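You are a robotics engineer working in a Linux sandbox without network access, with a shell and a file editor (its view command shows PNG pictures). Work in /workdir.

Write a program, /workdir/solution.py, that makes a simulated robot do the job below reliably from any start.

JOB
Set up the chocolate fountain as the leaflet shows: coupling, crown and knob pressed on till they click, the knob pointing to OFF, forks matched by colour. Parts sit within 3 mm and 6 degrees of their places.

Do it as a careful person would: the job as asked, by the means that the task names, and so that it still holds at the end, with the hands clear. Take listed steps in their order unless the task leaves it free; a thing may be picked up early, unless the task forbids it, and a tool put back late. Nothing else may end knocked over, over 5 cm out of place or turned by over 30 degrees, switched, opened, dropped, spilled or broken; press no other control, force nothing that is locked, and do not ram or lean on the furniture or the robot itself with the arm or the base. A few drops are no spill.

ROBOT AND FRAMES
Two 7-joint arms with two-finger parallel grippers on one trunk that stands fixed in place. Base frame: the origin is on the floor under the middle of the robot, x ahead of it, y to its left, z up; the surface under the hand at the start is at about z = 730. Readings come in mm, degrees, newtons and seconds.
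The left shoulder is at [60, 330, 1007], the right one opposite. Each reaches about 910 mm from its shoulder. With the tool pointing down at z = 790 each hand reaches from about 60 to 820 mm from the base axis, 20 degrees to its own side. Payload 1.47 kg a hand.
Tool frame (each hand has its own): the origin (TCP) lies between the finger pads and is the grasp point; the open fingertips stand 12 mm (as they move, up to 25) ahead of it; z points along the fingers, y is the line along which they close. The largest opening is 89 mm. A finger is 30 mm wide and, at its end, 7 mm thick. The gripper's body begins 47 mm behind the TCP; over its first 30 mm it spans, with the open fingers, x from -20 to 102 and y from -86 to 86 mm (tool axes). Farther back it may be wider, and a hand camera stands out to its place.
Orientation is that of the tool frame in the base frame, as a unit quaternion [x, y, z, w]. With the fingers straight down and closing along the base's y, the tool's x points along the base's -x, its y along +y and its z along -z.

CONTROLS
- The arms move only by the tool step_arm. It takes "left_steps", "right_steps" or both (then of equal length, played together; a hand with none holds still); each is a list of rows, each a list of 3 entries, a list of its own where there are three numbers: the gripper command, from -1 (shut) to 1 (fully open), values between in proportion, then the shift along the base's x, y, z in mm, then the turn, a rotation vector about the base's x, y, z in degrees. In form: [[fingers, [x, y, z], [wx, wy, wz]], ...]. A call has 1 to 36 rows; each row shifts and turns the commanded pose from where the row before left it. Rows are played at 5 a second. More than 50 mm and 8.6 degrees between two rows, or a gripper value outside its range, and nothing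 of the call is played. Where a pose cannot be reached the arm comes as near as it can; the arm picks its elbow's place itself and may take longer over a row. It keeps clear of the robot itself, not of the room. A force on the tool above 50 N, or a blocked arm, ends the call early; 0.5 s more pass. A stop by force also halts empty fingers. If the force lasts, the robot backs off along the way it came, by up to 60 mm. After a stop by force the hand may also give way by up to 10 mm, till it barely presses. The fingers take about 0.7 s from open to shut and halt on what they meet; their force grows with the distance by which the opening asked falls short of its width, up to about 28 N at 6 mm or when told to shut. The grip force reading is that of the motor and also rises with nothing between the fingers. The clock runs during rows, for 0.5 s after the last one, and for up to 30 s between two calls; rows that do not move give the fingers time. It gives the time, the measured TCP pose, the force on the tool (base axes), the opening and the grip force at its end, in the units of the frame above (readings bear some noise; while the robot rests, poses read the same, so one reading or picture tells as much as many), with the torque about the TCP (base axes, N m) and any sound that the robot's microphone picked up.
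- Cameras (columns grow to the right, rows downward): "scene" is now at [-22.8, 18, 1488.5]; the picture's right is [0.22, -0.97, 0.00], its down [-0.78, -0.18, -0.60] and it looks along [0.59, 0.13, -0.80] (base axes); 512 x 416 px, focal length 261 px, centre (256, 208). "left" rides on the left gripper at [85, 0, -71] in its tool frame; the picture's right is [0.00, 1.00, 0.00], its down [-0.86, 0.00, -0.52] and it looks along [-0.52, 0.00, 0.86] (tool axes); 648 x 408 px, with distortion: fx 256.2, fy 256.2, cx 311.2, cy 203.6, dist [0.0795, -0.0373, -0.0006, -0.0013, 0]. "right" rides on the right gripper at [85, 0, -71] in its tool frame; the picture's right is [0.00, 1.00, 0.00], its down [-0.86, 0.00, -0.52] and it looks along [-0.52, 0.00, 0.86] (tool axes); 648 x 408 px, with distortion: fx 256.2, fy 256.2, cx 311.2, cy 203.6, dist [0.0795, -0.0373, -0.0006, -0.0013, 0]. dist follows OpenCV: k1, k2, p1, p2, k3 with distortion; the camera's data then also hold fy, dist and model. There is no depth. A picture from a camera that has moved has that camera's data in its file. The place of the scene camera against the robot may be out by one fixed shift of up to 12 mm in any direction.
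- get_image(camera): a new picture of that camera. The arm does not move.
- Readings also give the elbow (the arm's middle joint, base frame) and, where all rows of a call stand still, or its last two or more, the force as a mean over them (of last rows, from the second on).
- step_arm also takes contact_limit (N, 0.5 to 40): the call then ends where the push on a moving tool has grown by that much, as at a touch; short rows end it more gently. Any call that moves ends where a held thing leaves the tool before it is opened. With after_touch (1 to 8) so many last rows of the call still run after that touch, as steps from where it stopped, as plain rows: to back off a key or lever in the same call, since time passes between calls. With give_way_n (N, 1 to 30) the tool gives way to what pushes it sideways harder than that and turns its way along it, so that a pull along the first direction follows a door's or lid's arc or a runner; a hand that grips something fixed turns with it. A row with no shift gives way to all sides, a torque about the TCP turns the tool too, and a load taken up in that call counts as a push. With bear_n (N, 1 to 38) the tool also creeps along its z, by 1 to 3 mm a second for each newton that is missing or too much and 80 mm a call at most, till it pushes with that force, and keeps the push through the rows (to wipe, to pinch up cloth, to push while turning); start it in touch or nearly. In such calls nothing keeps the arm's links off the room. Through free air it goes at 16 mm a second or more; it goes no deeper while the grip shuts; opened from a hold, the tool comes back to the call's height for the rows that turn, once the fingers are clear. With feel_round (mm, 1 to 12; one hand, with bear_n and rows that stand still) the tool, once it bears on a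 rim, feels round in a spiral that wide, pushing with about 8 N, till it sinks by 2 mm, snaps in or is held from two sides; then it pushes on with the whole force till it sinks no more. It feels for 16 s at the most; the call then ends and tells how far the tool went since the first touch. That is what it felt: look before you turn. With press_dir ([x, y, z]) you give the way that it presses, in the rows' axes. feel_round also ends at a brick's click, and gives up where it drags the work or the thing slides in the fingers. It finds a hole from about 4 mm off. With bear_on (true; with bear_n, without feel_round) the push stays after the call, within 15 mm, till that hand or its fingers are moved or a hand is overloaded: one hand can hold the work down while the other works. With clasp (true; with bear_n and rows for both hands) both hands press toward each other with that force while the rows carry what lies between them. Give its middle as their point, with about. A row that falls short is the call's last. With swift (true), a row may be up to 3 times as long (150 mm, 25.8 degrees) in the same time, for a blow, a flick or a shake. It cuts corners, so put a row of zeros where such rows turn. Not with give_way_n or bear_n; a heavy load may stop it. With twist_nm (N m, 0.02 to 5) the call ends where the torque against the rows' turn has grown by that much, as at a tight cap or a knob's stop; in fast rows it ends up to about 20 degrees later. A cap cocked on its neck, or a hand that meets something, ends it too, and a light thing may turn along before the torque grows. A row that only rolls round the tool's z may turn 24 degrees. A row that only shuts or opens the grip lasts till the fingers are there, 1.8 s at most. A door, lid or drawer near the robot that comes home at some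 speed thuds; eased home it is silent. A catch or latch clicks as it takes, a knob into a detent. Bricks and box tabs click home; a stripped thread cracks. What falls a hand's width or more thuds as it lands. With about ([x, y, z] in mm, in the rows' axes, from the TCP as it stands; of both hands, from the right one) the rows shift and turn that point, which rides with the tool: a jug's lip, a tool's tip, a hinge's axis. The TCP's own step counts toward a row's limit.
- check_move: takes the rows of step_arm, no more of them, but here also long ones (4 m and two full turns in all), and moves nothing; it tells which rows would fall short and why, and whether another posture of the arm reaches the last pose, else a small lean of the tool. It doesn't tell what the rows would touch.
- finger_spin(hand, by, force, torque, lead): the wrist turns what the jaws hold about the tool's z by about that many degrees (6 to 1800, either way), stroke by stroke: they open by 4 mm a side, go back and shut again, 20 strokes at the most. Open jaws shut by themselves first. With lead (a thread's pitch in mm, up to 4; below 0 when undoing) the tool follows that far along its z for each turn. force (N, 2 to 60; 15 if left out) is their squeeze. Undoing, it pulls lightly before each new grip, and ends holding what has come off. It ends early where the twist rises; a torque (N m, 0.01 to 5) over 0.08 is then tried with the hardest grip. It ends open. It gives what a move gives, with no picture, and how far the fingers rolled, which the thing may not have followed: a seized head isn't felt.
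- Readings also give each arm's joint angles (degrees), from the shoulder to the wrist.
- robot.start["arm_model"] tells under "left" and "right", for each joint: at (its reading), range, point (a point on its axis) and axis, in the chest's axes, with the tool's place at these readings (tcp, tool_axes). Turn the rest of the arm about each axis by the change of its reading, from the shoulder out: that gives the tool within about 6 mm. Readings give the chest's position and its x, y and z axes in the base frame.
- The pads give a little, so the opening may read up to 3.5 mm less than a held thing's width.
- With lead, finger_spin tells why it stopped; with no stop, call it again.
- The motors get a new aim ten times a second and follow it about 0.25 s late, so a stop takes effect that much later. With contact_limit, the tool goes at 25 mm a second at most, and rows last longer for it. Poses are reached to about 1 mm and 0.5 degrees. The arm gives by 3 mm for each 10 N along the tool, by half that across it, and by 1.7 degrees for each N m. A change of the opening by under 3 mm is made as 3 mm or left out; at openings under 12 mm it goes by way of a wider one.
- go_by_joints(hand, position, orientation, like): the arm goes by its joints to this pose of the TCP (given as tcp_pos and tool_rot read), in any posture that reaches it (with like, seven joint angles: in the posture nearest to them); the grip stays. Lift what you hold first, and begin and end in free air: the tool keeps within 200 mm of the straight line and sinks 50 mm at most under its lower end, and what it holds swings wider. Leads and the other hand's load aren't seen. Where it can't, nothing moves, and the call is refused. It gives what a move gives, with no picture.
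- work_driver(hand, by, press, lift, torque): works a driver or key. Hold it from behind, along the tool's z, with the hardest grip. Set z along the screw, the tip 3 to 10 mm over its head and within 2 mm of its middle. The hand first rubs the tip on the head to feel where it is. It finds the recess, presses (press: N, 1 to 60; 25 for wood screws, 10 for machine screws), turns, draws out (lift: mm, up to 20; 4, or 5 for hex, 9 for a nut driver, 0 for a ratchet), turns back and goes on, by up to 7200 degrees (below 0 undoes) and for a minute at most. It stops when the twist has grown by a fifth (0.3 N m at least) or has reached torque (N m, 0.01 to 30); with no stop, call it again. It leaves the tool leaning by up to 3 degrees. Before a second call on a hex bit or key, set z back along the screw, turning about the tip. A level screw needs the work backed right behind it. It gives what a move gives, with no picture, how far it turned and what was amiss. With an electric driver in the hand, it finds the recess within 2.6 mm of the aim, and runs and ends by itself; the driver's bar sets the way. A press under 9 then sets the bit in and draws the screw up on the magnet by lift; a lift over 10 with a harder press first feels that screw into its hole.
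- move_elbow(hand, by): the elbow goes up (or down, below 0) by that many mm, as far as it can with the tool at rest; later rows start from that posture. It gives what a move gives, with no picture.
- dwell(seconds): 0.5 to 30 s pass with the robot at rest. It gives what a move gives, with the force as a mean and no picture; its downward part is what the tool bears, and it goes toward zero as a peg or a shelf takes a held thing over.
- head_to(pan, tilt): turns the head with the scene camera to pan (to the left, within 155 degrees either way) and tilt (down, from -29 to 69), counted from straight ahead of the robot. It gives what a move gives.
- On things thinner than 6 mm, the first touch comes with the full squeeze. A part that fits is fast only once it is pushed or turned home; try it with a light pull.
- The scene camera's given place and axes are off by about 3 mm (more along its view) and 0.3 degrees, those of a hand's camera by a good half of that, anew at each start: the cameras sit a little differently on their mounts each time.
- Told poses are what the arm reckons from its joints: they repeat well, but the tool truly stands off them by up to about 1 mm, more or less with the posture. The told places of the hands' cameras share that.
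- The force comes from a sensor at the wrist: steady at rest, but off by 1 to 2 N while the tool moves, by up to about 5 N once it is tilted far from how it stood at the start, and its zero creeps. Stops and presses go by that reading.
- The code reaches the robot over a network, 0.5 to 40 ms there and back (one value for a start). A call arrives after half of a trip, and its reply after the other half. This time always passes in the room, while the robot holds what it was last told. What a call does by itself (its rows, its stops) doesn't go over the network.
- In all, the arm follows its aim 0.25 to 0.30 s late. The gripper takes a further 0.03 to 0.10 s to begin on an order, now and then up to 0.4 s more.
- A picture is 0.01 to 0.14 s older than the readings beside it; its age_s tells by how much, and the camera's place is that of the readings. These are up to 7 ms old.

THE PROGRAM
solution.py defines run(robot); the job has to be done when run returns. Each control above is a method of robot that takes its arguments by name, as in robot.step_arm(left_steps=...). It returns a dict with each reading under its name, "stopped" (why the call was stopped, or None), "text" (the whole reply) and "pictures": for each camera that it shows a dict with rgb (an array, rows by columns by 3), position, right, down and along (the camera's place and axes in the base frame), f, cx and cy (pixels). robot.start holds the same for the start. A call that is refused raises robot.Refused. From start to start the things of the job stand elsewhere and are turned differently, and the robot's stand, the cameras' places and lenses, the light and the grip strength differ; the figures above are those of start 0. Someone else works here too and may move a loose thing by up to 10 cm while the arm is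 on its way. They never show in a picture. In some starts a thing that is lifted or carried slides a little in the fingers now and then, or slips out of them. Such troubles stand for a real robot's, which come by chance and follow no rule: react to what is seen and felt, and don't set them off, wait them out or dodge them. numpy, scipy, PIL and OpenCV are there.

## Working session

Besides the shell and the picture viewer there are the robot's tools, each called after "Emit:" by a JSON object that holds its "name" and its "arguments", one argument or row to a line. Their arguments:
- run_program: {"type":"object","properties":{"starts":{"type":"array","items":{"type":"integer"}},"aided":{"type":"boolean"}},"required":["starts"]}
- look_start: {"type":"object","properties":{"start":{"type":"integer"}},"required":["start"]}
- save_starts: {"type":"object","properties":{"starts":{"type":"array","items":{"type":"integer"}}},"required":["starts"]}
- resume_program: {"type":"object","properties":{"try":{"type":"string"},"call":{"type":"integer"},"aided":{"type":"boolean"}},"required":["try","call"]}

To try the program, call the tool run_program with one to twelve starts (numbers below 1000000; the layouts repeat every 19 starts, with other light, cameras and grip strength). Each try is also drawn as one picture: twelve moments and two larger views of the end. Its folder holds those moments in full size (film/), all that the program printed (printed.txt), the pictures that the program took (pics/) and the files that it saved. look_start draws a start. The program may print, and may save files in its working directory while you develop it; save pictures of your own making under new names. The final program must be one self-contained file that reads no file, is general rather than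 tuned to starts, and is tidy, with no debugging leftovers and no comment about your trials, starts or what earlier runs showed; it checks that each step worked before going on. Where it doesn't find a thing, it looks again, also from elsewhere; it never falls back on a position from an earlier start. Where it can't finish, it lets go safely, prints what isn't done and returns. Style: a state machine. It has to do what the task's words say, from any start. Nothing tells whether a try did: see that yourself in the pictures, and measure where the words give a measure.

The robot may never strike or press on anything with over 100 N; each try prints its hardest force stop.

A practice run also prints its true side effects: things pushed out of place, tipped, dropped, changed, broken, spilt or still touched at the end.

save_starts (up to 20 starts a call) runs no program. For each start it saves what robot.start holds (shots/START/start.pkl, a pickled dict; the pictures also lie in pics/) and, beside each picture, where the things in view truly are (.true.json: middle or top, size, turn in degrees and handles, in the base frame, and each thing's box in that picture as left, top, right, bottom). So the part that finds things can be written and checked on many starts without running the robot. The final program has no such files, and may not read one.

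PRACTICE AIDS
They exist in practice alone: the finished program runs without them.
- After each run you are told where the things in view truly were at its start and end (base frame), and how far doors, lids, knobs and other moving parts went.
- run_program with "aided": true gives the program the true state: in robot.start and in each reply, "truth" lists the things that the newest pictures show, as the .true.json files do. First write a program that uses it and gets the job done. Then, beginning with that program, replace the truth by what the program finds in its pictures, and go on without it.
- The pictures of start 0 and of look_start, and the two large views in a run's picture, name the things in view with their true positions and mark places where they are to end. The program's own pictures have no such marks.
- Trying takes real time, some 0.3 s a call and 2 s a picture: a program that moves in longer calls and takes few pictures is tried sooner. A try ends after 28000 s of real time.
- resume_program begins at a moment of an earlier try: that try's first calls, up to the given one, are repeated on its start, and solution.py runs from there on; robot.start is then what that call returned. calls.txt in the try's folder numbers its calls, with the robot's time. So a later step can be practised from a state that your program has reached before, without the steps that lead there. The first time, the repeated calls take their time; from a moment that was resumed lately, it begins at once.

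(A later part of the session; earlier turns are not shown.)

```bash
cd /workdir; ls; md5sum tmp/final_v12.py solution.py; cat build.sh; wc -l src/*.py; cat dev/extra.py
```

```text
build.sh
dev
pics
runs
shots
solution.py
src
start0
tmp
e63d05c0fd65265eb771eac148248b05  tmp/final_v12.py
1d8b8e304a76f5c0dce2eb766a2e7aa5  solution.py
#!/bin/bash
# build.sh [dev [drop-probability [folder:snapshot[:last part]]]] : joins the modules into solution.py
cd /workdir; cat src/*.py > solution.py
[ "$1" = dev ] && sed -e "s/^_DROP = .*/_DROP = ${2:-0.0}/" -e "s/^_RESUME = .*/_RESUME = '$3'/" dev/hooks.py >> solution.py
python3 -c "import ast;ast.parse(open('solution.py').read())" && wc -l solution.py
   434 src/a_shapes.py
   560 src/b_vision.py
   240 src/c_table.py
   383 src/d_arm.py
   252 src/e_plan.py
   490 src/f_job.py
  2359 total

# ---- dev only: start with one part; _SKIP = parts already on (resumed try), else lay the part at the plate's edge first
_MODE = 'resume'
_survey0 = Job.survey
def _survey3(self):
    first = not self.surveys
    if not first: return _survey0(self)
    t = self.table
    if _MODE == 'resume':
        ff = t.find_fixtures
        def ff2(pictures):
            r = ff(pictures)
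            for p in t.parts[:8]: p.pose, p.placed = t.base @ Pose(p.seat), True
            return r
        t.find_fixtures = ff2; self.begin(t.parts[8]); self.next_part = lambda: State.DONE
        return _survey0(self)
    _survey0(self)
    name = _MODE[int(round(t.boards[1][1].p[0] / 50) * 7 + round(t.boards[1][1].p[1] / 50)) % len(_MODE)]
    part = next(p for p in t.parts if p.name == name); self.begin(part); self.find(); things = t.obstacles(part); plans = []
    takes = [k for k in takes_of(self.arms, part, part.pose, things, usual_grasps(part, part.pose)) if k[2]]
    for up in (12, 18, 24, 32):
        for x in (-40, -70, -10):
            for az in ((90, 270) if name == 'crown' else (0, 180)):
                for tilt in (90, 75, 60):
                    rest = part.shape.resting(t.base([x, -152 - (10 if name == 'crown' else part.shape.radius), 0]), t.base.R @ yaw(az) @ pitch(tilt), TABLE + up)
                    pl = cheapest(takes, part.pose, [rest @ Pose(R=yaw(a)) for a in AZIMUTHS], things, 60, 30)
                    if pl: plans.append((-pl.cost / 5 + tilt / 5, pl))
        if plans: break
    pl = best(*plans)[1]; _log('INJECTED LAY', name, pl.goal.p, pl.goal.tilt, up)
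    self.plan, self.goal = pl, None; self.pick(); self.put_down(); self.last_seen, part.pose = part.middle, None
    pick = self.pick
    def pick2():
        r = pick(); _log('TAKEN AGAIN'); _print('taken again'); self.origin = self.part.shape.resting(t.free_spots(part)[0], self.part.pose.R, t.free_spots(part)[0][2]); return State.DONE
    self.pick = pick2
    return State.SEARCH
Job.survey = _survey3
```

```bash
cd /workdir; diff -u tmp/src_v12/e_plan.py src/e_plan.py; diff -u tmp/src_v12/f_job.py src/f_job.py; diff -u tmp/src_v12/c_table.py src/c_table.py; for f in a_shapes b_vision d_arm; do diff -u tmp/src_v12/$f.py src/$f.py; done
```

```text
--- tmp/src_v12/e_plan.py	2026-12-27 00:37:31.344592698 +0000
+++ src/e_plan.py	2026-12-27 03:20:54.292267467 +0000
@@ -11,6 +11,14 @@
     cost: float
     short: float = 0.0           # how far above its place the part has to be let go
 
+    @property
+    def openings(self):
+        return self.width, self.width + PLAY
+
+    def sets_upright(self, most_short):
+        """Whether the part can be stood on its foot with it, if it may be let go this far above."""
+        return self.short <= most_short and self.tool.axis[2] <= -0.1
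+
 
 @dataclass
 class Plan:
@@ -103,54 +111,69 @@
     return costs
 
 
-def best_plan(arms, part, pose, goals, things, rise, most_short, limit=30.0):
-    """The cheapest way to take a part from a pose to one of the goals, or None; the first arm is preferred."""
-    lying, standing = pose.tilt > LYING, goals[0].tilt < 45
-    ways = overturned_tools if pose.tilt > OVERTURNED else sideways_tools if lying else upright_tools
-    top = heading(pose.R[2]) + 180 if pose.tilt > 3 else 0
+def takes_of(arms, part, pose, things, grasps):
+    """For each grasp and arm, the holds round the part's axis that are free at its pose, the cheapest first."""
+    lying, top = pose.tilt > LYING, heading(pose.R[2]) + 180 if pose.tilt > 3 else 0
     spins = [Pose(R=yaw(top + a)) for a in AZIMUTHS]
-    found = Plan(None, None, None, limit)
-    for grasp in grasps_for(part, ways):
-        if grasp.cost >= found.cost:
-            break
-        short = grasp.short * standing
-        if short > most_short or standing and grasp.tool.axis[2] > -0.1:
-            continue
-        openings = (grasp.width, grasp.width + PLAY)
+    for grasp in grasps:
         holds = [hold for hold in (spin @ grasp.tool for spin in spins)
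                  if (pose @ hold).axis[2] < -0.3 and (not lying or abs((pose @ hold).R[2, 1]) < 0.55)]
         for rank, arm in enumerate(arms if holds else []):
-            picks = rank + stay_costs(arm, [pose @ hold for hold in holds], openings, 90, things)
-            picks += [(pose @ hold).R[2, 1] ** 2 * (12 if lying else 2) for hold in holds]
-            usable = [k for k in np.argsort(picks) if grasp.cost + picks[k] < found.cost]
-            pairs = [(k, goal) for k in usable[:24 // len(goals) + 2] for goal in goals]
-            if pairs:
-                tools = [goal.shifted(UP * short) @ holds[k] for k, goal in pairs]
-                costs = grasp.cost + stay_costs(arm, tools, openings, rise, things)
-                costs += [picks[k] + degrees_apart(pose @ holds[k], tool) / 200 + 12 * tool.R[2, 1] ** 2
-                          for (k, _), tool in zip(pairs, tools)]
-                if costs.min() < found.cost:
-                    k, goal = pairs[costs.argmin()]
-                    found = Plan(arm, Grasp(holds[k], grasp.width, grasp.cost, short), goal, costs.min())
+            costs = rank + stay_costs(arm, [pose @ hold for hold in holds], grasp.openings, 90, things)
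+            costs += [(pose @ hold).R[2, 1] ** 2 * (12 if lying else 2) for hold in holds]
+            yield grasp, arm, [(holds[k], costs[k]) for k in np.argsort(costs) if np.isfinite(costs[k])]
+
+
+def cheapest(takes, pose, goals, things, rise, limit):
+    """The cheapest plan that brings a part from a pose to one of the goals by one of these takes, or None."""
+    found = Plan(None, None, None, limit)
+    for grasp, arm, holds in takes:
+        if grasp.cost >= found.cost:
+            break
+        short = grasp.short * (goals[0].tilt < 45)
+        options = [(hold, pick, goal) for hold, pick in holds[:24 // len(goals) + 2] for goal in goals
+                   if grasp.cost + pick < found.cost]
+        if options:
+            tools = [goal.shifted(UP * short) @ hold for hold, _, goal in options]
+            costs = grasp.cost + stay_costs(arm, tools, grasp.openings, rise, things)
+            costs += [pick + degrees_apart(pose @ hold, tool) / 200 + 12 * tool.R[2, 1] ** 2
+                      for (hold, pick, _), tool in zip(options, tools)]
+            if costs.min() < found.cost:
+                hold, _, goal = options[costs.argmin()]
+                found = Plan(arm, Grasp(hold, grasp.width, grasp.cost, short), goal, costs.min())
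     return found if found.arm else None
 
 
+def usual_grasps(part, pose):
+    return grasps_for(part, overturned_tools if pose.tilt > OVERTURNED else
+                      sideways_tools if pose.tilt > LYING else upright_tools)
+
+
+def best_plan(arms, part, pose, goals, things, limit=30.0):
+    """The cheapest way to take a part from a pose to one of its places, or None; the first arm is preferred."""
+    grasps = [grasp for grasp in usual_grasps(part, pose) if grasp.sets_upright(part.most_short)]
+    return cheapest(takes_of(arms, part, pose, things, grasps), pose, goals, things, part.hover + 15, limit)
+
+
 def relay_plan(arms, part, goals, table):
     """The cheapest way to put a part down so that it can then be taken to one of the goals, or None.
 
     Where the fingertips reach below a lying part, it is let go a little over the table.
     """
     things, shape, plans = table.obstacles(part), part.shape, []
+    ways = overturned_tools if part.pose.tilt > 100 else sideways_tools if part.pose.tilt > LYING else upright_tools
+    takes = [take for take in takes_of(arms, part, part.pose, things, grasps_for(part, ways)) if take[2]]
     stands = [[np.eye(3)]] if shape.height < 6 * shape.radius else []
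     tilts = sorted(shape.lying_tilts, key=lambda tilt: abs(tilt - part.pose.tilt)) if part.pose.tilt > LYING else []
     lies = [[yaw(a) @ pitch(tilt) for a in range(0, 360, 45)] for tilt in tilts]
     for drop, spot in product((0, 9) if lies else [0], table.free_spots(part)):
         for turns in stands + lies:
             for rest in (shape.resting(spot, R, spot[2]) for R in turns):
-                second = best_plan(arms, part, rest, goals, things, part.hover + 15, part.most_short, 13)
                 spins = [rest.shifted(UP * drop) @ Pose(R=yaw(a)) for a in AZIMUTHS]
-                first = second and best_plan(arms, part, part.pose, spins, things, 60, 6)
-                if first:
+                usable = [take for take in takes if rest.tilt > 45 or take[0].sets_upright(6)]
+                first = cheapest(usable, part.pose, spins, things, 60, 30)
+                second = first and best_plan(arms, part, rest, goals, things, 13)
+                if second:
                     plans.append(Plan(first.arm, first.grasp, first.goal, first.cost + second.cost, relay=True))
             if plans:
                 return min(plans, key=lambda plan: plan.cost)
@@ -161,10 +184,10 @@
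     """The nearest loose part that keeps the hand from taking this one to its place, or None."""
     loose = [other for other in table.parts if other.pose and other is not part and not (other.placed or other.host)]
     fixed = [thing for thing in table.obstacles(part) if all(thing[1] is not other.pose for other in loose)]
-    plan = best_plan(arms, part, part.pose, goals, fixed, part.hover + 15, part.most_short)
+    plan = best_plan(arms, part, part.pose, goals, fixed)
     for other in sorted(loose, key=lambda other: np.linalg.norm(other.pose.p - part.pose.p)) if plan else []:
-        tools, width = [pose @ plan.grasp.tool for pose in (part.pose, plan.goal)], plan.grasp.width
-        if np.isinf(stay_costs(plan.arm, tools, (width, width + PLAY), 0, [(other.shape, other.pose)])).any():
+        tools = [pose @ plan.grasp.tool for pose in (part.pose, plan.goal)]
+        if np.isinf(stay_costs(plan.arm, tools, plan.grasp.openings, 0, [(other.shape, other.pose)])).any():
             return other
     return None
 
@@ -190,22 +213,40 @@
     return (way for rise in (0, 10) for way in islice(ways_at(max(start.p[2], goal.p[2]) + rise), 8))
 
 
-def press_plan(arms, at_hand, part, things):
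-    """The arm and the pose in which the fingertips just touch a part's top."""
-    level, opening = part.press
+def press_plan(arms, at_hand, top, opening, things, shift=(0, 0, 0)):
+    """The cost, the arm and the pose with which the fingertips just touch a point and are free to go on by a shift."""
     options = []
     for lean in (0, 15, 30, 45):
         for azimuth in AZIMUTHS:
             R = tool_axes(azimuth, lean)
             ends = pad_corners(R, opening)
             lowest = ends[ends[:, 2].argmin()] if lean else ends.mean(0)
-            options.append((lean, Pose(part.pose(UP * level) + UP * 4 - lowest, R)))
+            options.append((lean, Pose(top + UP * 4 - lowest, R)))
     leans, tools = zip(*options)
-    plans = [(cost + lean / 10 + 3 * (arm is not at_hand), arm, tool) for arm in arms
-             for cost, lean, tool in zip(stay_costs(arm, tools, [opening], 60, things), leans, tools)]
-    cost, arm, tool = min(plans, key=lambda plan: plan[0])
-    if not np.isfinite(cost):
-        raise OutOfReach("its top can't be reached")
-    return arm, tool
+    plans, shifts = [], np.linspace((0, 0, 0), shift, int(np.linalg.norm(shift) / 20) + 1)
+    for arm in arms:
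+        costs = np.max([stay_costs(arm, [tool.shifted(by) for tool in tools], [opening], 60, things)
+                        for by in shifts], axis=0)
+        plans += [(cost + lean / 10 + 3 * (arm is not at_hand), arm, tool)
+                  for cost, lean, tool in zip(costs, leans, tools)]
+    return min(plans, key=lambda plan: plan[0])
+
+
+def drag_plans(arms, at_hand, part, table):
+    """Ways to draw a part into the open with the shut fingertips on its top: the arm, its pose and the shift.
+
+    There are none for a part that could tip over or spill, or that lies on other parts.
+    """
+    skin, things = part.pose(part.shape.skin[0]), table.obstacles(part)
+    if part.shape is CUP or part.pose.tilt < 10 and part.shape.height > 30 or (skin[:, 2] - table.floor(skin)).min() > 5:
+        return
+    tops = skin[skin[:, 2] > skin[:, 2].max() - 3]
+    tops = tops[peaks(1000 - np.linalg.norm(tops - part.middle, axis=1), tops, 18, 6)]
+    for shift in table.ways_out(part):
+        for top in tops:
+            cost, arm, tool = press_plan(arms, at_hand, top, 0, things, shift)
+            if np.isfinite(cost):
+                yield arm, tool, shift
+                break
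 
 
--- tmp/src_v12/f_job.py	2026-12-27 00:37:31.344615808 +0000
+++ src/f_job.py	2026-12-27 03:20:54.295579182 +0000
@@ -6,6 +6,7 @@
     FIND = auto()
     PICK = auto()
     PUT_DOWN = auto()
+    DRAG = auto()
     CARRY = auto()
     SEAT = auto()
     PRESS = auto()
@@ -51,7 +52,7 @@
         """Turns to a part: to put it on, to set it aside, or to leave it in another fork's tube."""
         self.part, self.aside, part.host = part, aside, host
         self.last_seen, self.slipped, self.clicked = part.pose and part.middle, False, False
-        self.presses = self.turns = self.failures = 0
+        self.presses = self.turns = self.drags = self.failures = 0
         for arm in self.arms:
             arm.shunned.clear()
         return State.FIND
@@ -61,11 +62,11 @@
         return self.begin(waiting[0]) if waiting else State.DONE
 
     def clear_the_way(self):
-        """Turns to the loose part that is in the way of this one."""
+        """Turns to the loose part that is in the way of this one; if there is none, this one has to be drawn out."""
         other = None if self.aside or self.part.host else in_the_way(self.arms, self.part, self.goals(), self.table)
         hosts = [fork for fork in self.table.waiting() if fork.shape is FORK and fork is not other and not fork.host]
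         if not other or other.shape is FORK and not hosts:
-            raise StepFailed("no grasp leads to its place")
+            return State.DRAG
         return self.begin(other, host=hosts[-1]) if other.shape is FORK else self.begin(other, aside=True)
 
     # ------------------------------------------------------------ moving about
@@ -132,7 +133,7 @@
         part, things, rated = self.part, self.table.obstacles(self.part), []
         arms = sorted(self.arms, key=lambda arm: arm is not self.arm)
         while len(rated) < 4:
-            plan = direct and best_plan(arms, part, part.pose, self.goals(), things, part.hover + 15, part.most_short)
+            plan = direct and best_plan(arms, part, part.pose, self.goals(), things)
             plan = plan or relay and relay_plan(arms, part, self.goals(), self.table)
             if not plan:
                 break
@@ -316,6 +317,24 @@
         self.let_go()
         return self.next_part() if self.aside else State.FIND
 
+    def drag(self):
+        """Draws a part that the fingers can't get round into the open, by turns the best and the next best way."""
+        part = self.part
+        plans = list(islice(drag_plans(self.arms, self.arm, part, self.table), 1 + self.drags % 2))
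+        if not plans or self.drags >= 6 or self.near_seat(part.middle):
+            raise StepFailed("no grasp leads to its place")
+        arm, tool, shift = plans[-1]
+        self.drags += 1
+        self.use(arm)
+        arm.grip(0)
+        self.travel(tool.shifted(UP * 25), [tool, tool.shifted(shift)])
+        self.last_seen, part.pose = part.middle + shift / 2, None
+        arm.feel(tool.shifted(-UP * 6), 3, 1.2)
+        arm.move(arm.pose.shifted(-UP * 2))
+        arm.feel(arm.pose.shifted(shift - UP * 1.5), 10, 4)
+        arm.rise(arm.pose.p[2] + 50, pace=12)
+        return State.SEARCH
+
     def carry(self):
         """Brings the part over its place; beside it, where the seat shows better, it takes aim for a first time."""
         part, arm = self.part, self.arm
@@ -366,9 +385,12 @@
         """Pushes the part home with the fingertips."""
         part = self.part
         part.pose = self.table.base @ self.goal
-        arm, tool = press_plan(self.arms, self.arm, part, self.table.obstacles(part))
+        level, opening = part.press
+        cost, arm, tool = press_plan(self.arms, self.arm, part.pose(UP * level), opening, self.table.obstacles(part))
+        if not np.isfinite(cost):
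+            raise OutOfReach("its top can't be reached")
         self.use(arm)
-        arm.grip(part.press[1])
+        arm.grip(opening)
         self.travel(tool.shifted(UP * (part.travel + 8)), [tool])
         self.presses += 1
         self.push(tool, (14, 22, 30, 38))
--- tmp/src_v12/c_table.py	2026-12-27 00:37:31.344552768 +0000
+++ src/c_table.py	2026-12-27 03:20:54.291456336 +0000
@@ -159,6 +159,22 @@
         rating = np.minimum(room - part.shape.reach, 70) - away / 5
         return ground[peaks((rating + 1000) * (room > part.shape.reach + 15), ground, 90, 4)]
 
+    def ways_out(self, part):
+        """A few level shifts that take a part away from what hems it in, the best first."""
+        points = part.pose(part.shape.skin[0][::2])
+        higher = np.clip(self.tops(part) - points[:, 2].min() - 4, 0, 30) + 60 * ~self.inland(25)
+        hemmed, options = cv2.blur(higher, (int(70 / GRID) | 1,) * 2), []
+        for azimuth in range(0, 360, 15):
+            shifts = np.outer(np.arange(0, 161, 8), (self.base.R @ yaw(azimuth))[:, 0] * [1, 1, 0])
+            moved = points + shifts[:, None] + 2 * UP
+            sunk = np.any([shape.distance(pose.local(moved)) < 0 for shape, pose in self.obstacles(part)], 0).mean(1)
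+            cells = np.clip((moved[..., :2] - self.AREA[0]) / GRID, 0, np.subtract(hemmed.shape, 1)).astype(int)
+            costs = hemmed[cells[..., 0], cells[..., 1]].mean(1) + np.linalg.norm(shifts, axis=1) / 150
+            gains = (costs[0] - costs) * np.cumprod(sunk < sunk[0] + 0.02)
+            options.append((gains.max(), shifts[gains.argmax()]))
+        gains, shifts = map(np.array, zip(*options))
+        return shifts[peaks(gains, unit(shifts), 0.7, 4)]
+
     def search(self, part, pictures, where):
         """The rating and pose of the best match for a part that rests over the marked places of the grid."""
         shape, tops = part.shape, self.tops(part)
--- tmp/src_v12/a_shapes.py	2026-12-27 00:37:31.344471318 +0000
+++ src/a_shapes.py	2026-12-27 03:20:54.296171223 +0000
@@ -7,6 +7,7 @@
     PRESS     to click a part on with the fingertips
     DIAL      to turn the knob to OFF
     SEARCH    to look for a part that has been moved or has slipped
+    DRAG      to draw a part out of a place where the fingers can't get round it
 Lengths are in mm, angles in degrees, forces in N.
 """
 import re
```

```bash
cd /workdir; sed -n '305,330p' runs/030_start55/calls.txt; tail -20 runs/030_start55/log.txt; tail -5 solution.py; grep -n "_MODE =" solution.py
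```

```text
305 584.4 s step_arm
306 585.4 s step_arm
307 585.4 s get_image
308 587.2 s step_arm
309 591.1 s step_arm
310 592.4 s go_by_joints
311 596.5 s step_arm
312 597.5 s step_arm
313 597.5 s get_image
314 599.6 s step_arm
315 599.6 s get_image
316 630.8 s step_arm
317 632.9 s step_arm
318 632.9 s get_image
319 633.9 s step_arm
320 637.9 s step_arm
321 638.8 s step_arm
322 638.9 s get_image
323 640.9 s step_arm
324 640.9 s get_image
325 642.9 s step_arm
326 643.0 s get_image
327 674.1 s step_arm
328 678.1 s step_arm
329 679.3 s go_by_joints
330 680.3 s step_arm
    def pick2():
        r = pick(); _log('TAKEN AGAIN'); _print('taken again'); self.origin = self.part.shape.resting(t.free_spots(part)[0], self.part.pose.R, t.free_spots(part)[0][2]); return State.DONE
    self.pick = pick2
    return State.SEARCH
Job.survey = _survey3
2533:_MODE = 'resume'
2539:    if _MODE == 'resume':tail: cannot open 'runs/030_start55/log.txt' for reading: No such file or directory
```

```bash
cd /workdir; cat src/f_job.py
```

```text
# ---------------------------------------------------------------- the job

class State(Enum):
    SURVEY = auto()
    SEARCH = auto()
    FIND = auto()
    PICK = auto()
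    PUT_DOWN = auto()
    DRAG = auto()
    CARRY = auto()
    SEAT = auto()
    PRESS = auto()
    DIAL = auto()
    CHECK = auto()
    DONE = auto()


class Job:
    """The state machine. Each state's method does one step, checks it and names the next state."""

    MOST_STEPS, MOST_FAILURES = 260, 14
    OFF = 90                     # where the knob's mark points, from the base's x
    AROUND = np.array([(0, -1), (1, 0), (0, 1), (-1, 0)])
    SURVEY_SHIFTS = np.array([(0, 0, 0), (40, 45, 0), (-20, -45, 0), (40, -45, 0), (-20, 45, 0)])
    NUDGES = np.array([np.zeros(3)] * 2 + [1.3 * yaw(a)[0] for a in (180, 60, 300, 120, 240, 0)])

    def __init__(self, robot):
        self.robot = robot
        self.arms = [Arm(robot, "left"), Arm(robot, "right")]
        self.table = Table()
        self.arm = None          # the arm at work; the other one is at home
        self.plan = None
        self.held = None         # the pose of the part in the tool's frame, while it is gripped
        self.goal = None         # its pose in the base's frame, unless it is only to be put down
        self.origin = None       # where it was taken from
        self.surveys = 0
        self.begin(self.table.parts[0])

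    def run(self):
        state = State.SURVEY
        for _ in range(self.MOST_STEPS):
            try:
                state = getattr(self, state.name.lower())()
            except (StepFailed, self.robot.Refused, ValueError) as failure:
                print(f"{self.part.name}: {failure}")
                state = self.recover(state)
            if state is State.DONE:
                break
        self.finish()

    def begin(self, part, aside=False, host=None):
        """Turns to a part: to put it on, to set it aside, or to leave it in another fork's tube."""
        self.part, self.aside, part.host = part, aside, host
        self.last_seen, self.slipped, self.clicked = part.pose and part.middle, False, False
        self.presses = self.turns = self.drags = self.failures = 0
        for arm in self.arms:
            arm.shunned.clear()
        return State.FIND

    def next_part(self):
        waiting = self.table.waiting()
        return self.begin(waiting[0]) if waiting else State.DONE

    def clear_the_way(self):
        """Turns to the loose part that is in the way of this one; if there is none, this one has to be drawn out."""
        other = None if self.aside or self.part.host else in_the_way(self.arms, self.part, self.goals(), self.table)
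        hosts = [fork for fork in self.table.waiting() if fork.shape is FORK and fork is not other and not fork.host]
        if not other or other.shape is FORK and not hosts:
            return State.DRAG
        return self.begin(other, host=hosts[-1]) if other.shape is FORK else self.begin(other, aside=True)

    # ------------------------------------------------------------ moving about

    def load(self):
        """The balls of the fingers and of what they hold, in the tool's frame."""
        if self.held:
            return loaded_balls(self.part, self.held, self.arm.opening)
        return finger_balls(self.arm.asked)

    def obstacles(self):
        return self.table.obstacles(self.part if self.held else None)

    def travel(self, goal, then=(), more=()):
        """Goes to a pose; a cup is carried gently, and low where that can be done."""
        arm, things = self.arm, [*self.obstacles(), *more]
        if self.held and self.part.shape is CUP and np.linalg.norm((goal.p - arm.pose.p)[:2]) > 30:
            ways = low_routes(arm, self.part, self.held, arm.opening, arm.pose, goal, self.table)
            arm.follow(next((way for way in ways if arm.effort([*way, *then], things) < 8), []), 24)
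        arm.travel(goal, things, self.load(), then, loaded=bool(self.held))

    def use(self, arm):
        """Sends the arm that has worked so far home if it is another one's turn."""
        if self.arm and self.arm is not arm:
            self.arm.go_home(self.obstacles(), self.load(), [self.arm.home])
        self.arm = arm

    def spread_fingers(self):
        """Has the fingers open wide as the hand goes on; it rises first if they have no room for that."""
        if self.arm.asked < OPEN:
            self.arm.rise(free_to_open(self.arm.pose, UP, self.obstacles()).p[2])
            self.arm.asked = OPEN

    def view(self, place, distance, offset):
        """A picture of a place; the arm at work takes it, unless the other one is much better placed."""
        views = [(*arm.viewpoint(place, distance, offset, self.obstacles()), arm) for arm in self.arms]
        cost, pose, arm = min(views, key=lambda view: view[0] + 4 * (view[2] is not self.arm))
        if not np.isfinite(cost):
            raise OutOfReach("there is no room for the hand")
        self.use(arm)
        self.spread_fingers()
        self.travel(pose)
        return arm.look()

    def view_of(self, part, offset):
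        return self.view(part.middle, part.shape.height / 2 + 165, offset)

    def goals(self):
        turns = [self.OFF] if self.part.name == "knob" else AZIMUTHS
        return [self.table.base @ Pose(self.part.target, yaw(a)) for a in turns]

    def way_of(self, plan):
        """The waypoints of the tool from gripping the part to letting it go."""
        arm, part, grasp, things = plan.arm, self.part, plan.grasp, self.table.obstacles(self.part)
        start, end, held = part.pose @ grasp.tool, plan.goal @ grasp.tool, grasp.tool.inverse()
        lifted, hover = start.shifted(UP * part.lift), end.shifted(UP * (part.lift if plan.relay else part.hover))
        ways = low_routes(arm, part, held, grasp.width, lifted, hover, self.table) if part.shape is CUP else []
        route = next((way for way in ways if arm.from_home(way, things, finger_balls(OPEN))[1] < 4), None)
        route = route or arm.route(lifted, hover, things, loaded_balls(part, held, grasp.width))
        return [start, *route, end.shifted(UP * grasp.short)]

    def choose_plan(self, direct, relay):
        """The cheapest of a few plans, with what the joints make of its whole way counted in; or None."""
        part, things, rated = self.part, self.table.obstacles(self.part), []
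        arms = sorted(self.arms, key=lambda arm: arm is not self.arm)
        while len(rated) < 4:
            plan = direct and best_plan(arms, part, part.pose, self.goals(), things)
            plan = plan or relay and relay_plan(arms, part, self.goals(), self.table)
            if not plan:
                break
            way = self.way_of(plan)
            effort = plan.arm.from_home([way[1], *way], things, finger_balls(OPEN))[1]
            rated.append((-plan.cost - effort, plan))
            if effort < 4:
                break
            plan.arm.shunned += [way[0], way[-1]]
        return best(*rated)[1]

    # ------------------------------------------------------------ handling the part

    def holds(self):
        return self.held and self.arm.opening > self.part.narrowest - 4

    def may_have_slid(self, by):
        return by < longest_slide(self.part.shape, self.arm.pose @ self.held, self.arm.pose, self.arm.opening)

    def near_seat(self, place):
        return np.linalg.norm((place - self.table.base(self.part.target))[:2]) < 25

    def take(self):
        """Comes down over the part, looks once more and grips it."""
        arm, part, grasp = self.plan.arm, self.part, self.plan.grasp
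        self.use(arm)
        self.spread_fingers()
        way = self.way_of(self.plan)
        tool, top, out = way[0], part.pose(part.shape.rims[0])[:, 2].max(), way_out(way[0])
        height = max(top + 16 - tool.p[2] - pad_corners(tool.R, grasp.width)[:, 2].min(), 25)
        above = free_to_open(tool.shifted(out * height), out, self.obstacles())
        self.travel(above, way)
        arm.confirm(way)
        picture, others = arm.look(), self.table.things(part)
        pose = fit(part.shape, part.pose, [picture], (3, 3, 1, 1, 1, 0.01), others=others, axes=np.eye(3))
        rating = likeness(part, pose, [picture], others)
        if np.linalg.norm(pose.p - part.pose.p) > 5 or rating < self.table.LIKELY:
            raise StepFailed("it has moved")
        part.pose, arm.asked = pose, grasp.width + PLAY
        arm.move((pose @ grasp.tool).shifted(above.p - tool.p - 6 * out), pace=2)
        if not arm.feel(pose @ grasp.tool, 6, 4):
            raise StepFailed("the fingers met something")
        arm.grip(0)
        if abs(arm.opening + 1 - grasp.width) > 3.5:
            arm.grip(grasp.width + PLAY)
            if rating < self.table.PLAIN:
                part.lose(part.middle)
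            raise StepFailed("the grip is not as wide as the part")
        held = arm.pose.inverse() @ pose
        self.held = held.shifted([0, -held(part.shape.middle)[1], 0])

    def lift(self):
        """Raises the held part till it is clear of what it stood on or in."""
        part, pose = self.part, self.arm.pose @ self.held
        over_seat = self.table.base(part.target)[2] + part.hover - pose.p[2]
        self.arm.move(self.arm.pose.shifted(UP * (max(over_seat, 5) if self.near_seat(pose.p) else part.lift)), pace=12)

    def let_go(self):
        """Opens the fingers and draws them up till they are clear of the part."""
        arm = self.arm
        self.part.pose, self.held = arm.pose @ self.held, None
        arm.grip(self.plan.grasp.width + PLAY)
        top = max(pose(shape.rims[0])[:, 2].max() for shape, pose in self.table.things()
                  if isinstance(shape, Lathe) and np.linalg.norm((pose.p - self.part.pose.p)[:2]) < 30)
        arm.rise(top + 45)

    def over_goal(self, height):
        return (self.table.base @ self.goal).shifted(UP * height) @ self.held.inverse()

    def height_left(self):
        return (self.arm.pose @ self.held).p[2] - (self.table.base @ self.goal).p[2]

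    def push(self, home, forces):
        """Pushes harder and harder till the part clicks."""
        for force in forces:
            if not self.clicked:
                self.arm.feel(home.shifted(-UP * (force / 3 + 3)), force, 1.2)
                self.clicked = self.arm.clicked

    def askew(self, pose, picture):
        """By how much the knob's mark misses OFF, or None if it doesn't show; other parts have no direction."""
        if self.part.name != "knob":
            return 0.0
        marked = along_mark(self.part.shape, pose, [picture])
        return marked and wrap(heading(marked.R[:, 0]) - heading(self.table.base.R[:, 0]) - self.OFF)

    def take_aim(self):
        """Measures the part in the fingers and the base in one picture, so that the camera's errors cancel."""
        part, picture = self.part, self.arm.look()
        pose = in_fingers(part.shape, picture.tool @ self.held, picture)
        if part.name == "knob":
            pose = along_mark(part.shape, pose, [picture]) or pose
        self.held = picture.tool.inverse() @ pose
        if not self.table.refit_base([picture], [(part.shape, pose)]):
            raise BaseMoved("the base isn't where it was")

    # ------------------------------------------------------------ the states

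    def survey(self):
        """Looks over the whole table, each time from other places, and finds the base, the boards and the parts."""
        self.use(None)
        for arm in self.arms:
            arm.grip(OPEN)
            arm.rise(1070)
        shift = self.SURVEY_SHIFTS[self.surveys % len(self.SURVEY_SHIFTS)]
        tours = [[looking_at(np.array([x, y, TABLE]) + shift, 0, CAMERA_DOWN, 390)
                  for y, rows in zip(columns, ((320, 490, 660), (660, 490, 320))) for x in rows]
                 for columns in ((520, 230), (-330, -60))]
        for arm, tour in zip(self.arms, tours):
            arm.swing_home([*tour, arm.home], [])
        pictures = []
        for arm, tour in zip(self.arms, tours):
            shots = []
            for pose in tour:
                arm.try_move(pose)
                shots.append(arm.shot())
            arm.try_move(arm.home)
            if not self.surveys:
                arm.calibration = calibrate([Picture(*shot, Calibration()) for shot in shots])
            pictures += [Picture(*shot, arm.calibration) for shot in shots]
        self.surveys += 1
        if self.table.base:
            self.table.review(pictures, self.part)
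        elif not self.table.find_fixtures(pictures):
            raise StepFailed("the base or a board isn't in sight")
        self.table.find_parts(pictures)
        if not self.part.pose:
            raise StepFailed("it isn't in sight")
        return State.FIND

    def search(self):
        """Looks for a lost part round the place where it was last seen."""
        part, table, place = self.part, self.table, self.last_seen * [1, 1, 0] + UP * (TABLE + 20)
        pictures = [self.view(place, 260, offset) for offset in 90 * self.AROUND]
        rating, pose = table.search(part, pictures, table.around(place, 200) & table.untried(part))
        part.pose = pose if rating > table.LIKELY else None
        return State.FIND if part.pose else State.SURVEY

    def find(self):
        """Looks at the next part from close by and plans how to take it."""
        part, table = self.part, self.table
        if not part.pose or table.doubtful:
            return State.SURVEY
        place, upright = part.middle, part.pose.tilt < 10
        plan = self.choose_plan(direct=True, relay=False)
        self.use(plan.arm if plan else self.arm)
        pictures = [self.view_of(part, offset) for offset in (45 * self.AROUND[::2] if upright else 70 * self.AROUND)]
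        rating, part.pose = table.recognise(part, pictures)
        moved = part.pose and np.linalg.norm(part.middle - place) > 30
        if rating < (table.LIKELY if moved else table.PROBABLE * 0.9 ** min(self.failures, 4)):
            part.lose(place)
            raise StepFailed("it isn't where it was")
        if moved or upright and part.pose.tilt >= 10:
            return State.FIND
        self.last_seen = part.middle if rating > table.SURE or self.last_seen is None else self.last_seen
        turned = along_mark(part.shape, part.pose, pictures) if part.name == "knob" else part.pose
        part.pose = turned or part.pose
        self.plan = self.choose_plan(direct=turned and not self.aside, relay=True)
        if not self.plan:
            return self.clear_the_way()
        self.goal = None if self.plan.relay else table.base.inverse() @ self.plan.goal
        return State.PICK

    def pick(self):
        """Grips the part and lifts it."""
        self.take()
        self.origin, self.slipped, self.presses = self.part.pose, False, 0
        self.lift()
        return State.CARRY if self.goal else State.PUT_DOWN

    def put_down(self):
        """Sets the part down where the plan says, to take it anew from there."""
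        tool = self.plan.goal @ self.held.inverse()
        self.travel(tool.shifted(UP * self.part.lift), [tool])
        self.arm.feel(tool.shifted(UP * (self.plan.grasp.short - 3)), 4, 2)
        if not self.holds():
            raise StepFailed("it slipped")
        early = self.arm.pose.p[2] - tool.p[2]
        if early > 15 and not self.may_have_slid(early):
            raise StepFailed("it caught on the way down")
        self.let_go()
        return self.next_part() if self.aside else State.FIND

    def drag(self):
        """Draws a part that the fingers can't get round into the open, by turns the best and the next best way."""
        part = self.part
        plans = list(islice(drag_plans(self.arms, self.arm, part, self.table), 1 + self.drags % 2))
        if not plans or self.drags >= 6 or self.near_seat(part.middle):
            raise StepFailed("no grasp leads to its place")
        arm, tool, shift = plans[-1]
        self.drags += 1
        self.use(arm)
        arm.grip(0)
        self.travel(tool.shifted(UP * 25), [tool, tool.shifted(shift)])
        self.last_seen, part.pose = part.middle + shift / 2, None
        arm.feel(tool.shifted(-UP * 6), 3, 1.2)
        arm.move(arm.pose.shifted(-UP * 2))
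        arm.feel(arm.pose.shifted(shift - UP * 1.5), 10, 4)
        arm.rise(arm.pose.p[2] + 50, pace=12)
        return State.SEARCH

    def carry(self):
        """Brings the part over its place; beside it, where the seat shows better, it takes aim for a first time."""
        part, arm = self.part, self.arm
        hover, seated = self.over_goal(part.hover), self.over_goal(self.plan.grasp.short)
        back = -unit(hover.R[:, 0] * [1, 1, 0])
        options = corners(np.array([0, 25, 50, -25]), [0], [0] if part.shape is CUP else np.arange(0, 120, 15))
        poses = [hover.shifted(back * (part.shape.radius + 25 + by) + UP * up) for by, _, up in options]
        leeway = [] if part.shape is CUP else [(LEEWAY, self.table.base)]
        costs = np.abs(options) @ [1 / 15, 0, 1 / 30]
        cost, beside = arm.roomiest(poses, costs, self.obstacles() + leeway, self.load(), min(0.7 * part.headroom, 15))
        if np.isfinite(cost):
            with suppress(OutOfReach, BaseMoved):
                self.travel(beside, [hover, seated], leeway)
                self.take_aim()
        self.travel(self.over_goal(part.hover), [self.over_goal(self.plan.grasp.short)])
        self.take_aim()
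        return State.SEAT

    def seat(self):
        """Lowers the part onto its seat, presses it home if it clicks, and lets go.

        A part that stops early at one height, however it is nudged, has slid in the fingers and is down.
        """
        arm, part, short = self.arm, self.part, self.plan.grasp.short
        height, force, stops = part.hover - 5, 4, []
        for nudge in self.NUDGES * (1 + self.failures % 2):
            if stops:
                arm.move(arm.pose.shifted(UP * 5))
                self.take_aim()
                height, force = self.height_left(), 8
            arm.move(self.over_goal(height).shifted(nudge), pace=8)
            arm.feel(self.over_goal(short - 3 - (force + part.drag) / 3).shifted(nudge), force + part.drag, 1.6)
            self.clicked = bool(part.press) and arm.clicked
            if not self.holds():
                raise StepFailed("it slipped")
            if self.clicked or self.height_left() < part.most_left:
                break
            stops.append(arm.pose.p[2])
        else:
            if np.ptp(stops[-5:]) > 2.5 or not self.may_have_slid(self.height_left()):
                raise StepFailed("it caught on the way down")
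        if part.press and not short:
            self.push(self.over_goal(0), (12, 15, 18, 21, 24))
        self.let_go()
        return State.PRESS if part.press and short and not self.clicked else State.CHECK

    def press(self):
        """Pushes the part home with the fingertips."""
        part = self.part
        part.pose = self.table.base @ self.goal
        level, opening = part.press
        cost, arm, tool = press_plan(self.arms, self.arm, part.pose(UP * level), opening, self.table.obstacles(part))
        if not np.isfinite(cost):
            raise OutOfReach("its top can't be reached")
        self.use(arm)
        arm.grip(opening)
        self.travel(tool.shifted(UP * (part.travel + 8)), [tool])
        self.presses += 1
        self.push(tool, (14, 22, 30, 38))
        arm.rise(tool.p[2] + 30)
        return State.CHECK

    def dial(self):
        """Grips the knob where it sits and turns its mark to OFF."""
        self.turns += 1
        if self.turns > 3:
            raise StepFailed("it won't turn to OFF")
        self.take()
        pose, goal = self.part.pose, self.table.base @ self.goal
        self.arm.move(self.arm.pose.turned(yaw(wrap(heading(goal.R[:, 0]) - heading(pose.R[:, 0]))), pose.p))
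        self.let_go()
        return State.CHECK

    def check(self):
        """Looks whether the part sits at its place; one that has slipped has to show more plainly."""
        part, table = self.part, self.table
        part.pose = table.base @ self.goal
        for offset in -45 * self.AROUND[::2]:
            picture = self.view_of(part, offset)
            table.refit_base([picture], [(part.shape, table.base @ self.goal)])
            goal = table.base @ self.goal
            rating, pose = table.on_seat(part, goal, picture)
            off = pose(part.shape.middle) - goal(part.shape.middle)
            seen = rating > (table.PLAIN if self.slipped else table.PROBABLE)
            centred = seen and np.linalg.norm(off[:2]) < part.most_off and pose.tilt < 6
            askew = self.askew(pose, picture)
            if self.clicked and askew and abs(askew) > 3 + min(self.turns, 2):
                part.pose = goal @ Pose(R=yaw(askew))
                return State.DIAL
            if self.clicked or centred and abs(off[2]) < 4 and not part.press:
                part.pose, part.placed = goal, not part.host
                return self.next_part()
            if centred and part.press and self.presses < 4 and askew is not None and abs(askew) < 5:
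                return State.PRESS
        self.last_seen, part.pose = goal.p, pose if rating > table.PLAIN else None
        raise StepFailed("it doesn't sit at its place")

    def recover(self, failed):
        """Backs off after a failed step and names the state to go on with."""
        part, arm = self.part, self.arm
        self.failures += 1
        if self.failures >= self.MOST_FAILURES:
            return State.DONE
        if not arm:
            return State.SURVEY
        self.table.doubtful |= self.failures % 3 == 0 or failed is State.CARRY and bool(self.holds())
        if arm.crashed and not self.holds():
            print(f"{part.name}: it has fallen and broken")
            return State.DONE
        try:
            if self.holds() and self.clicked:
                self.let_go()
            elif self.holds():
                self.lift()
                if self.goal and failed is not State.CARRY and self.failures % 3:
                    return State.CARRY
                self.goal, self.plan.goal = None, self.origin
                return State.PUT_DOWN
            else:
                if self.held:
                    self.last_seen, self.slipped = (arm.pose @ self.held).p, True
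                    self.held = part.pose = None
                    arm.grip(min(arm.opening + PLAY, OPEN))
                arm.rise(arm.pose.p[2] + 40)
        except (StepFailed, self.robot.Refused):
            return self.recover(failed)
        under_way = self.goal and failed in (State.CARRY, State.SEAT, State.PRESS)
        if self.clicked or under_way and self.near_seat(self.last_seen):
            return State.CHECK
        if part.pose:
            return State.FIND
        look_widely = self.last_seen is None or failed is not State.SURVEY and len(part.ghosts) % 2
        return State.SURVEY if look_widely else State.SEARCH

    def finish(self):
        """Sets down what the hand still holds, clears the hands and tells what isn't done."""
        with suppress(StepFailed, self.robot.Refused):
            if self.holds():
                self.plan.goal = self.origin
                self.put_down()
        with suppress(StepFailed, self.robot.Refused):
            if self.holds():
                self.arm.feel(self.arm.pose.shifted(-UP * 300), 4, 4)
                self.let_go()
        with suppress(StepFailed, self.robot.Refused):
            self.held = None
            self.use(None)
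        left = [part.name for part in self.table.parts if not part.placed]
        print("Not done: " + ", ".join(left) if left else "The fountain is set up.")


def run(robot):
    Job(robot).run()
```

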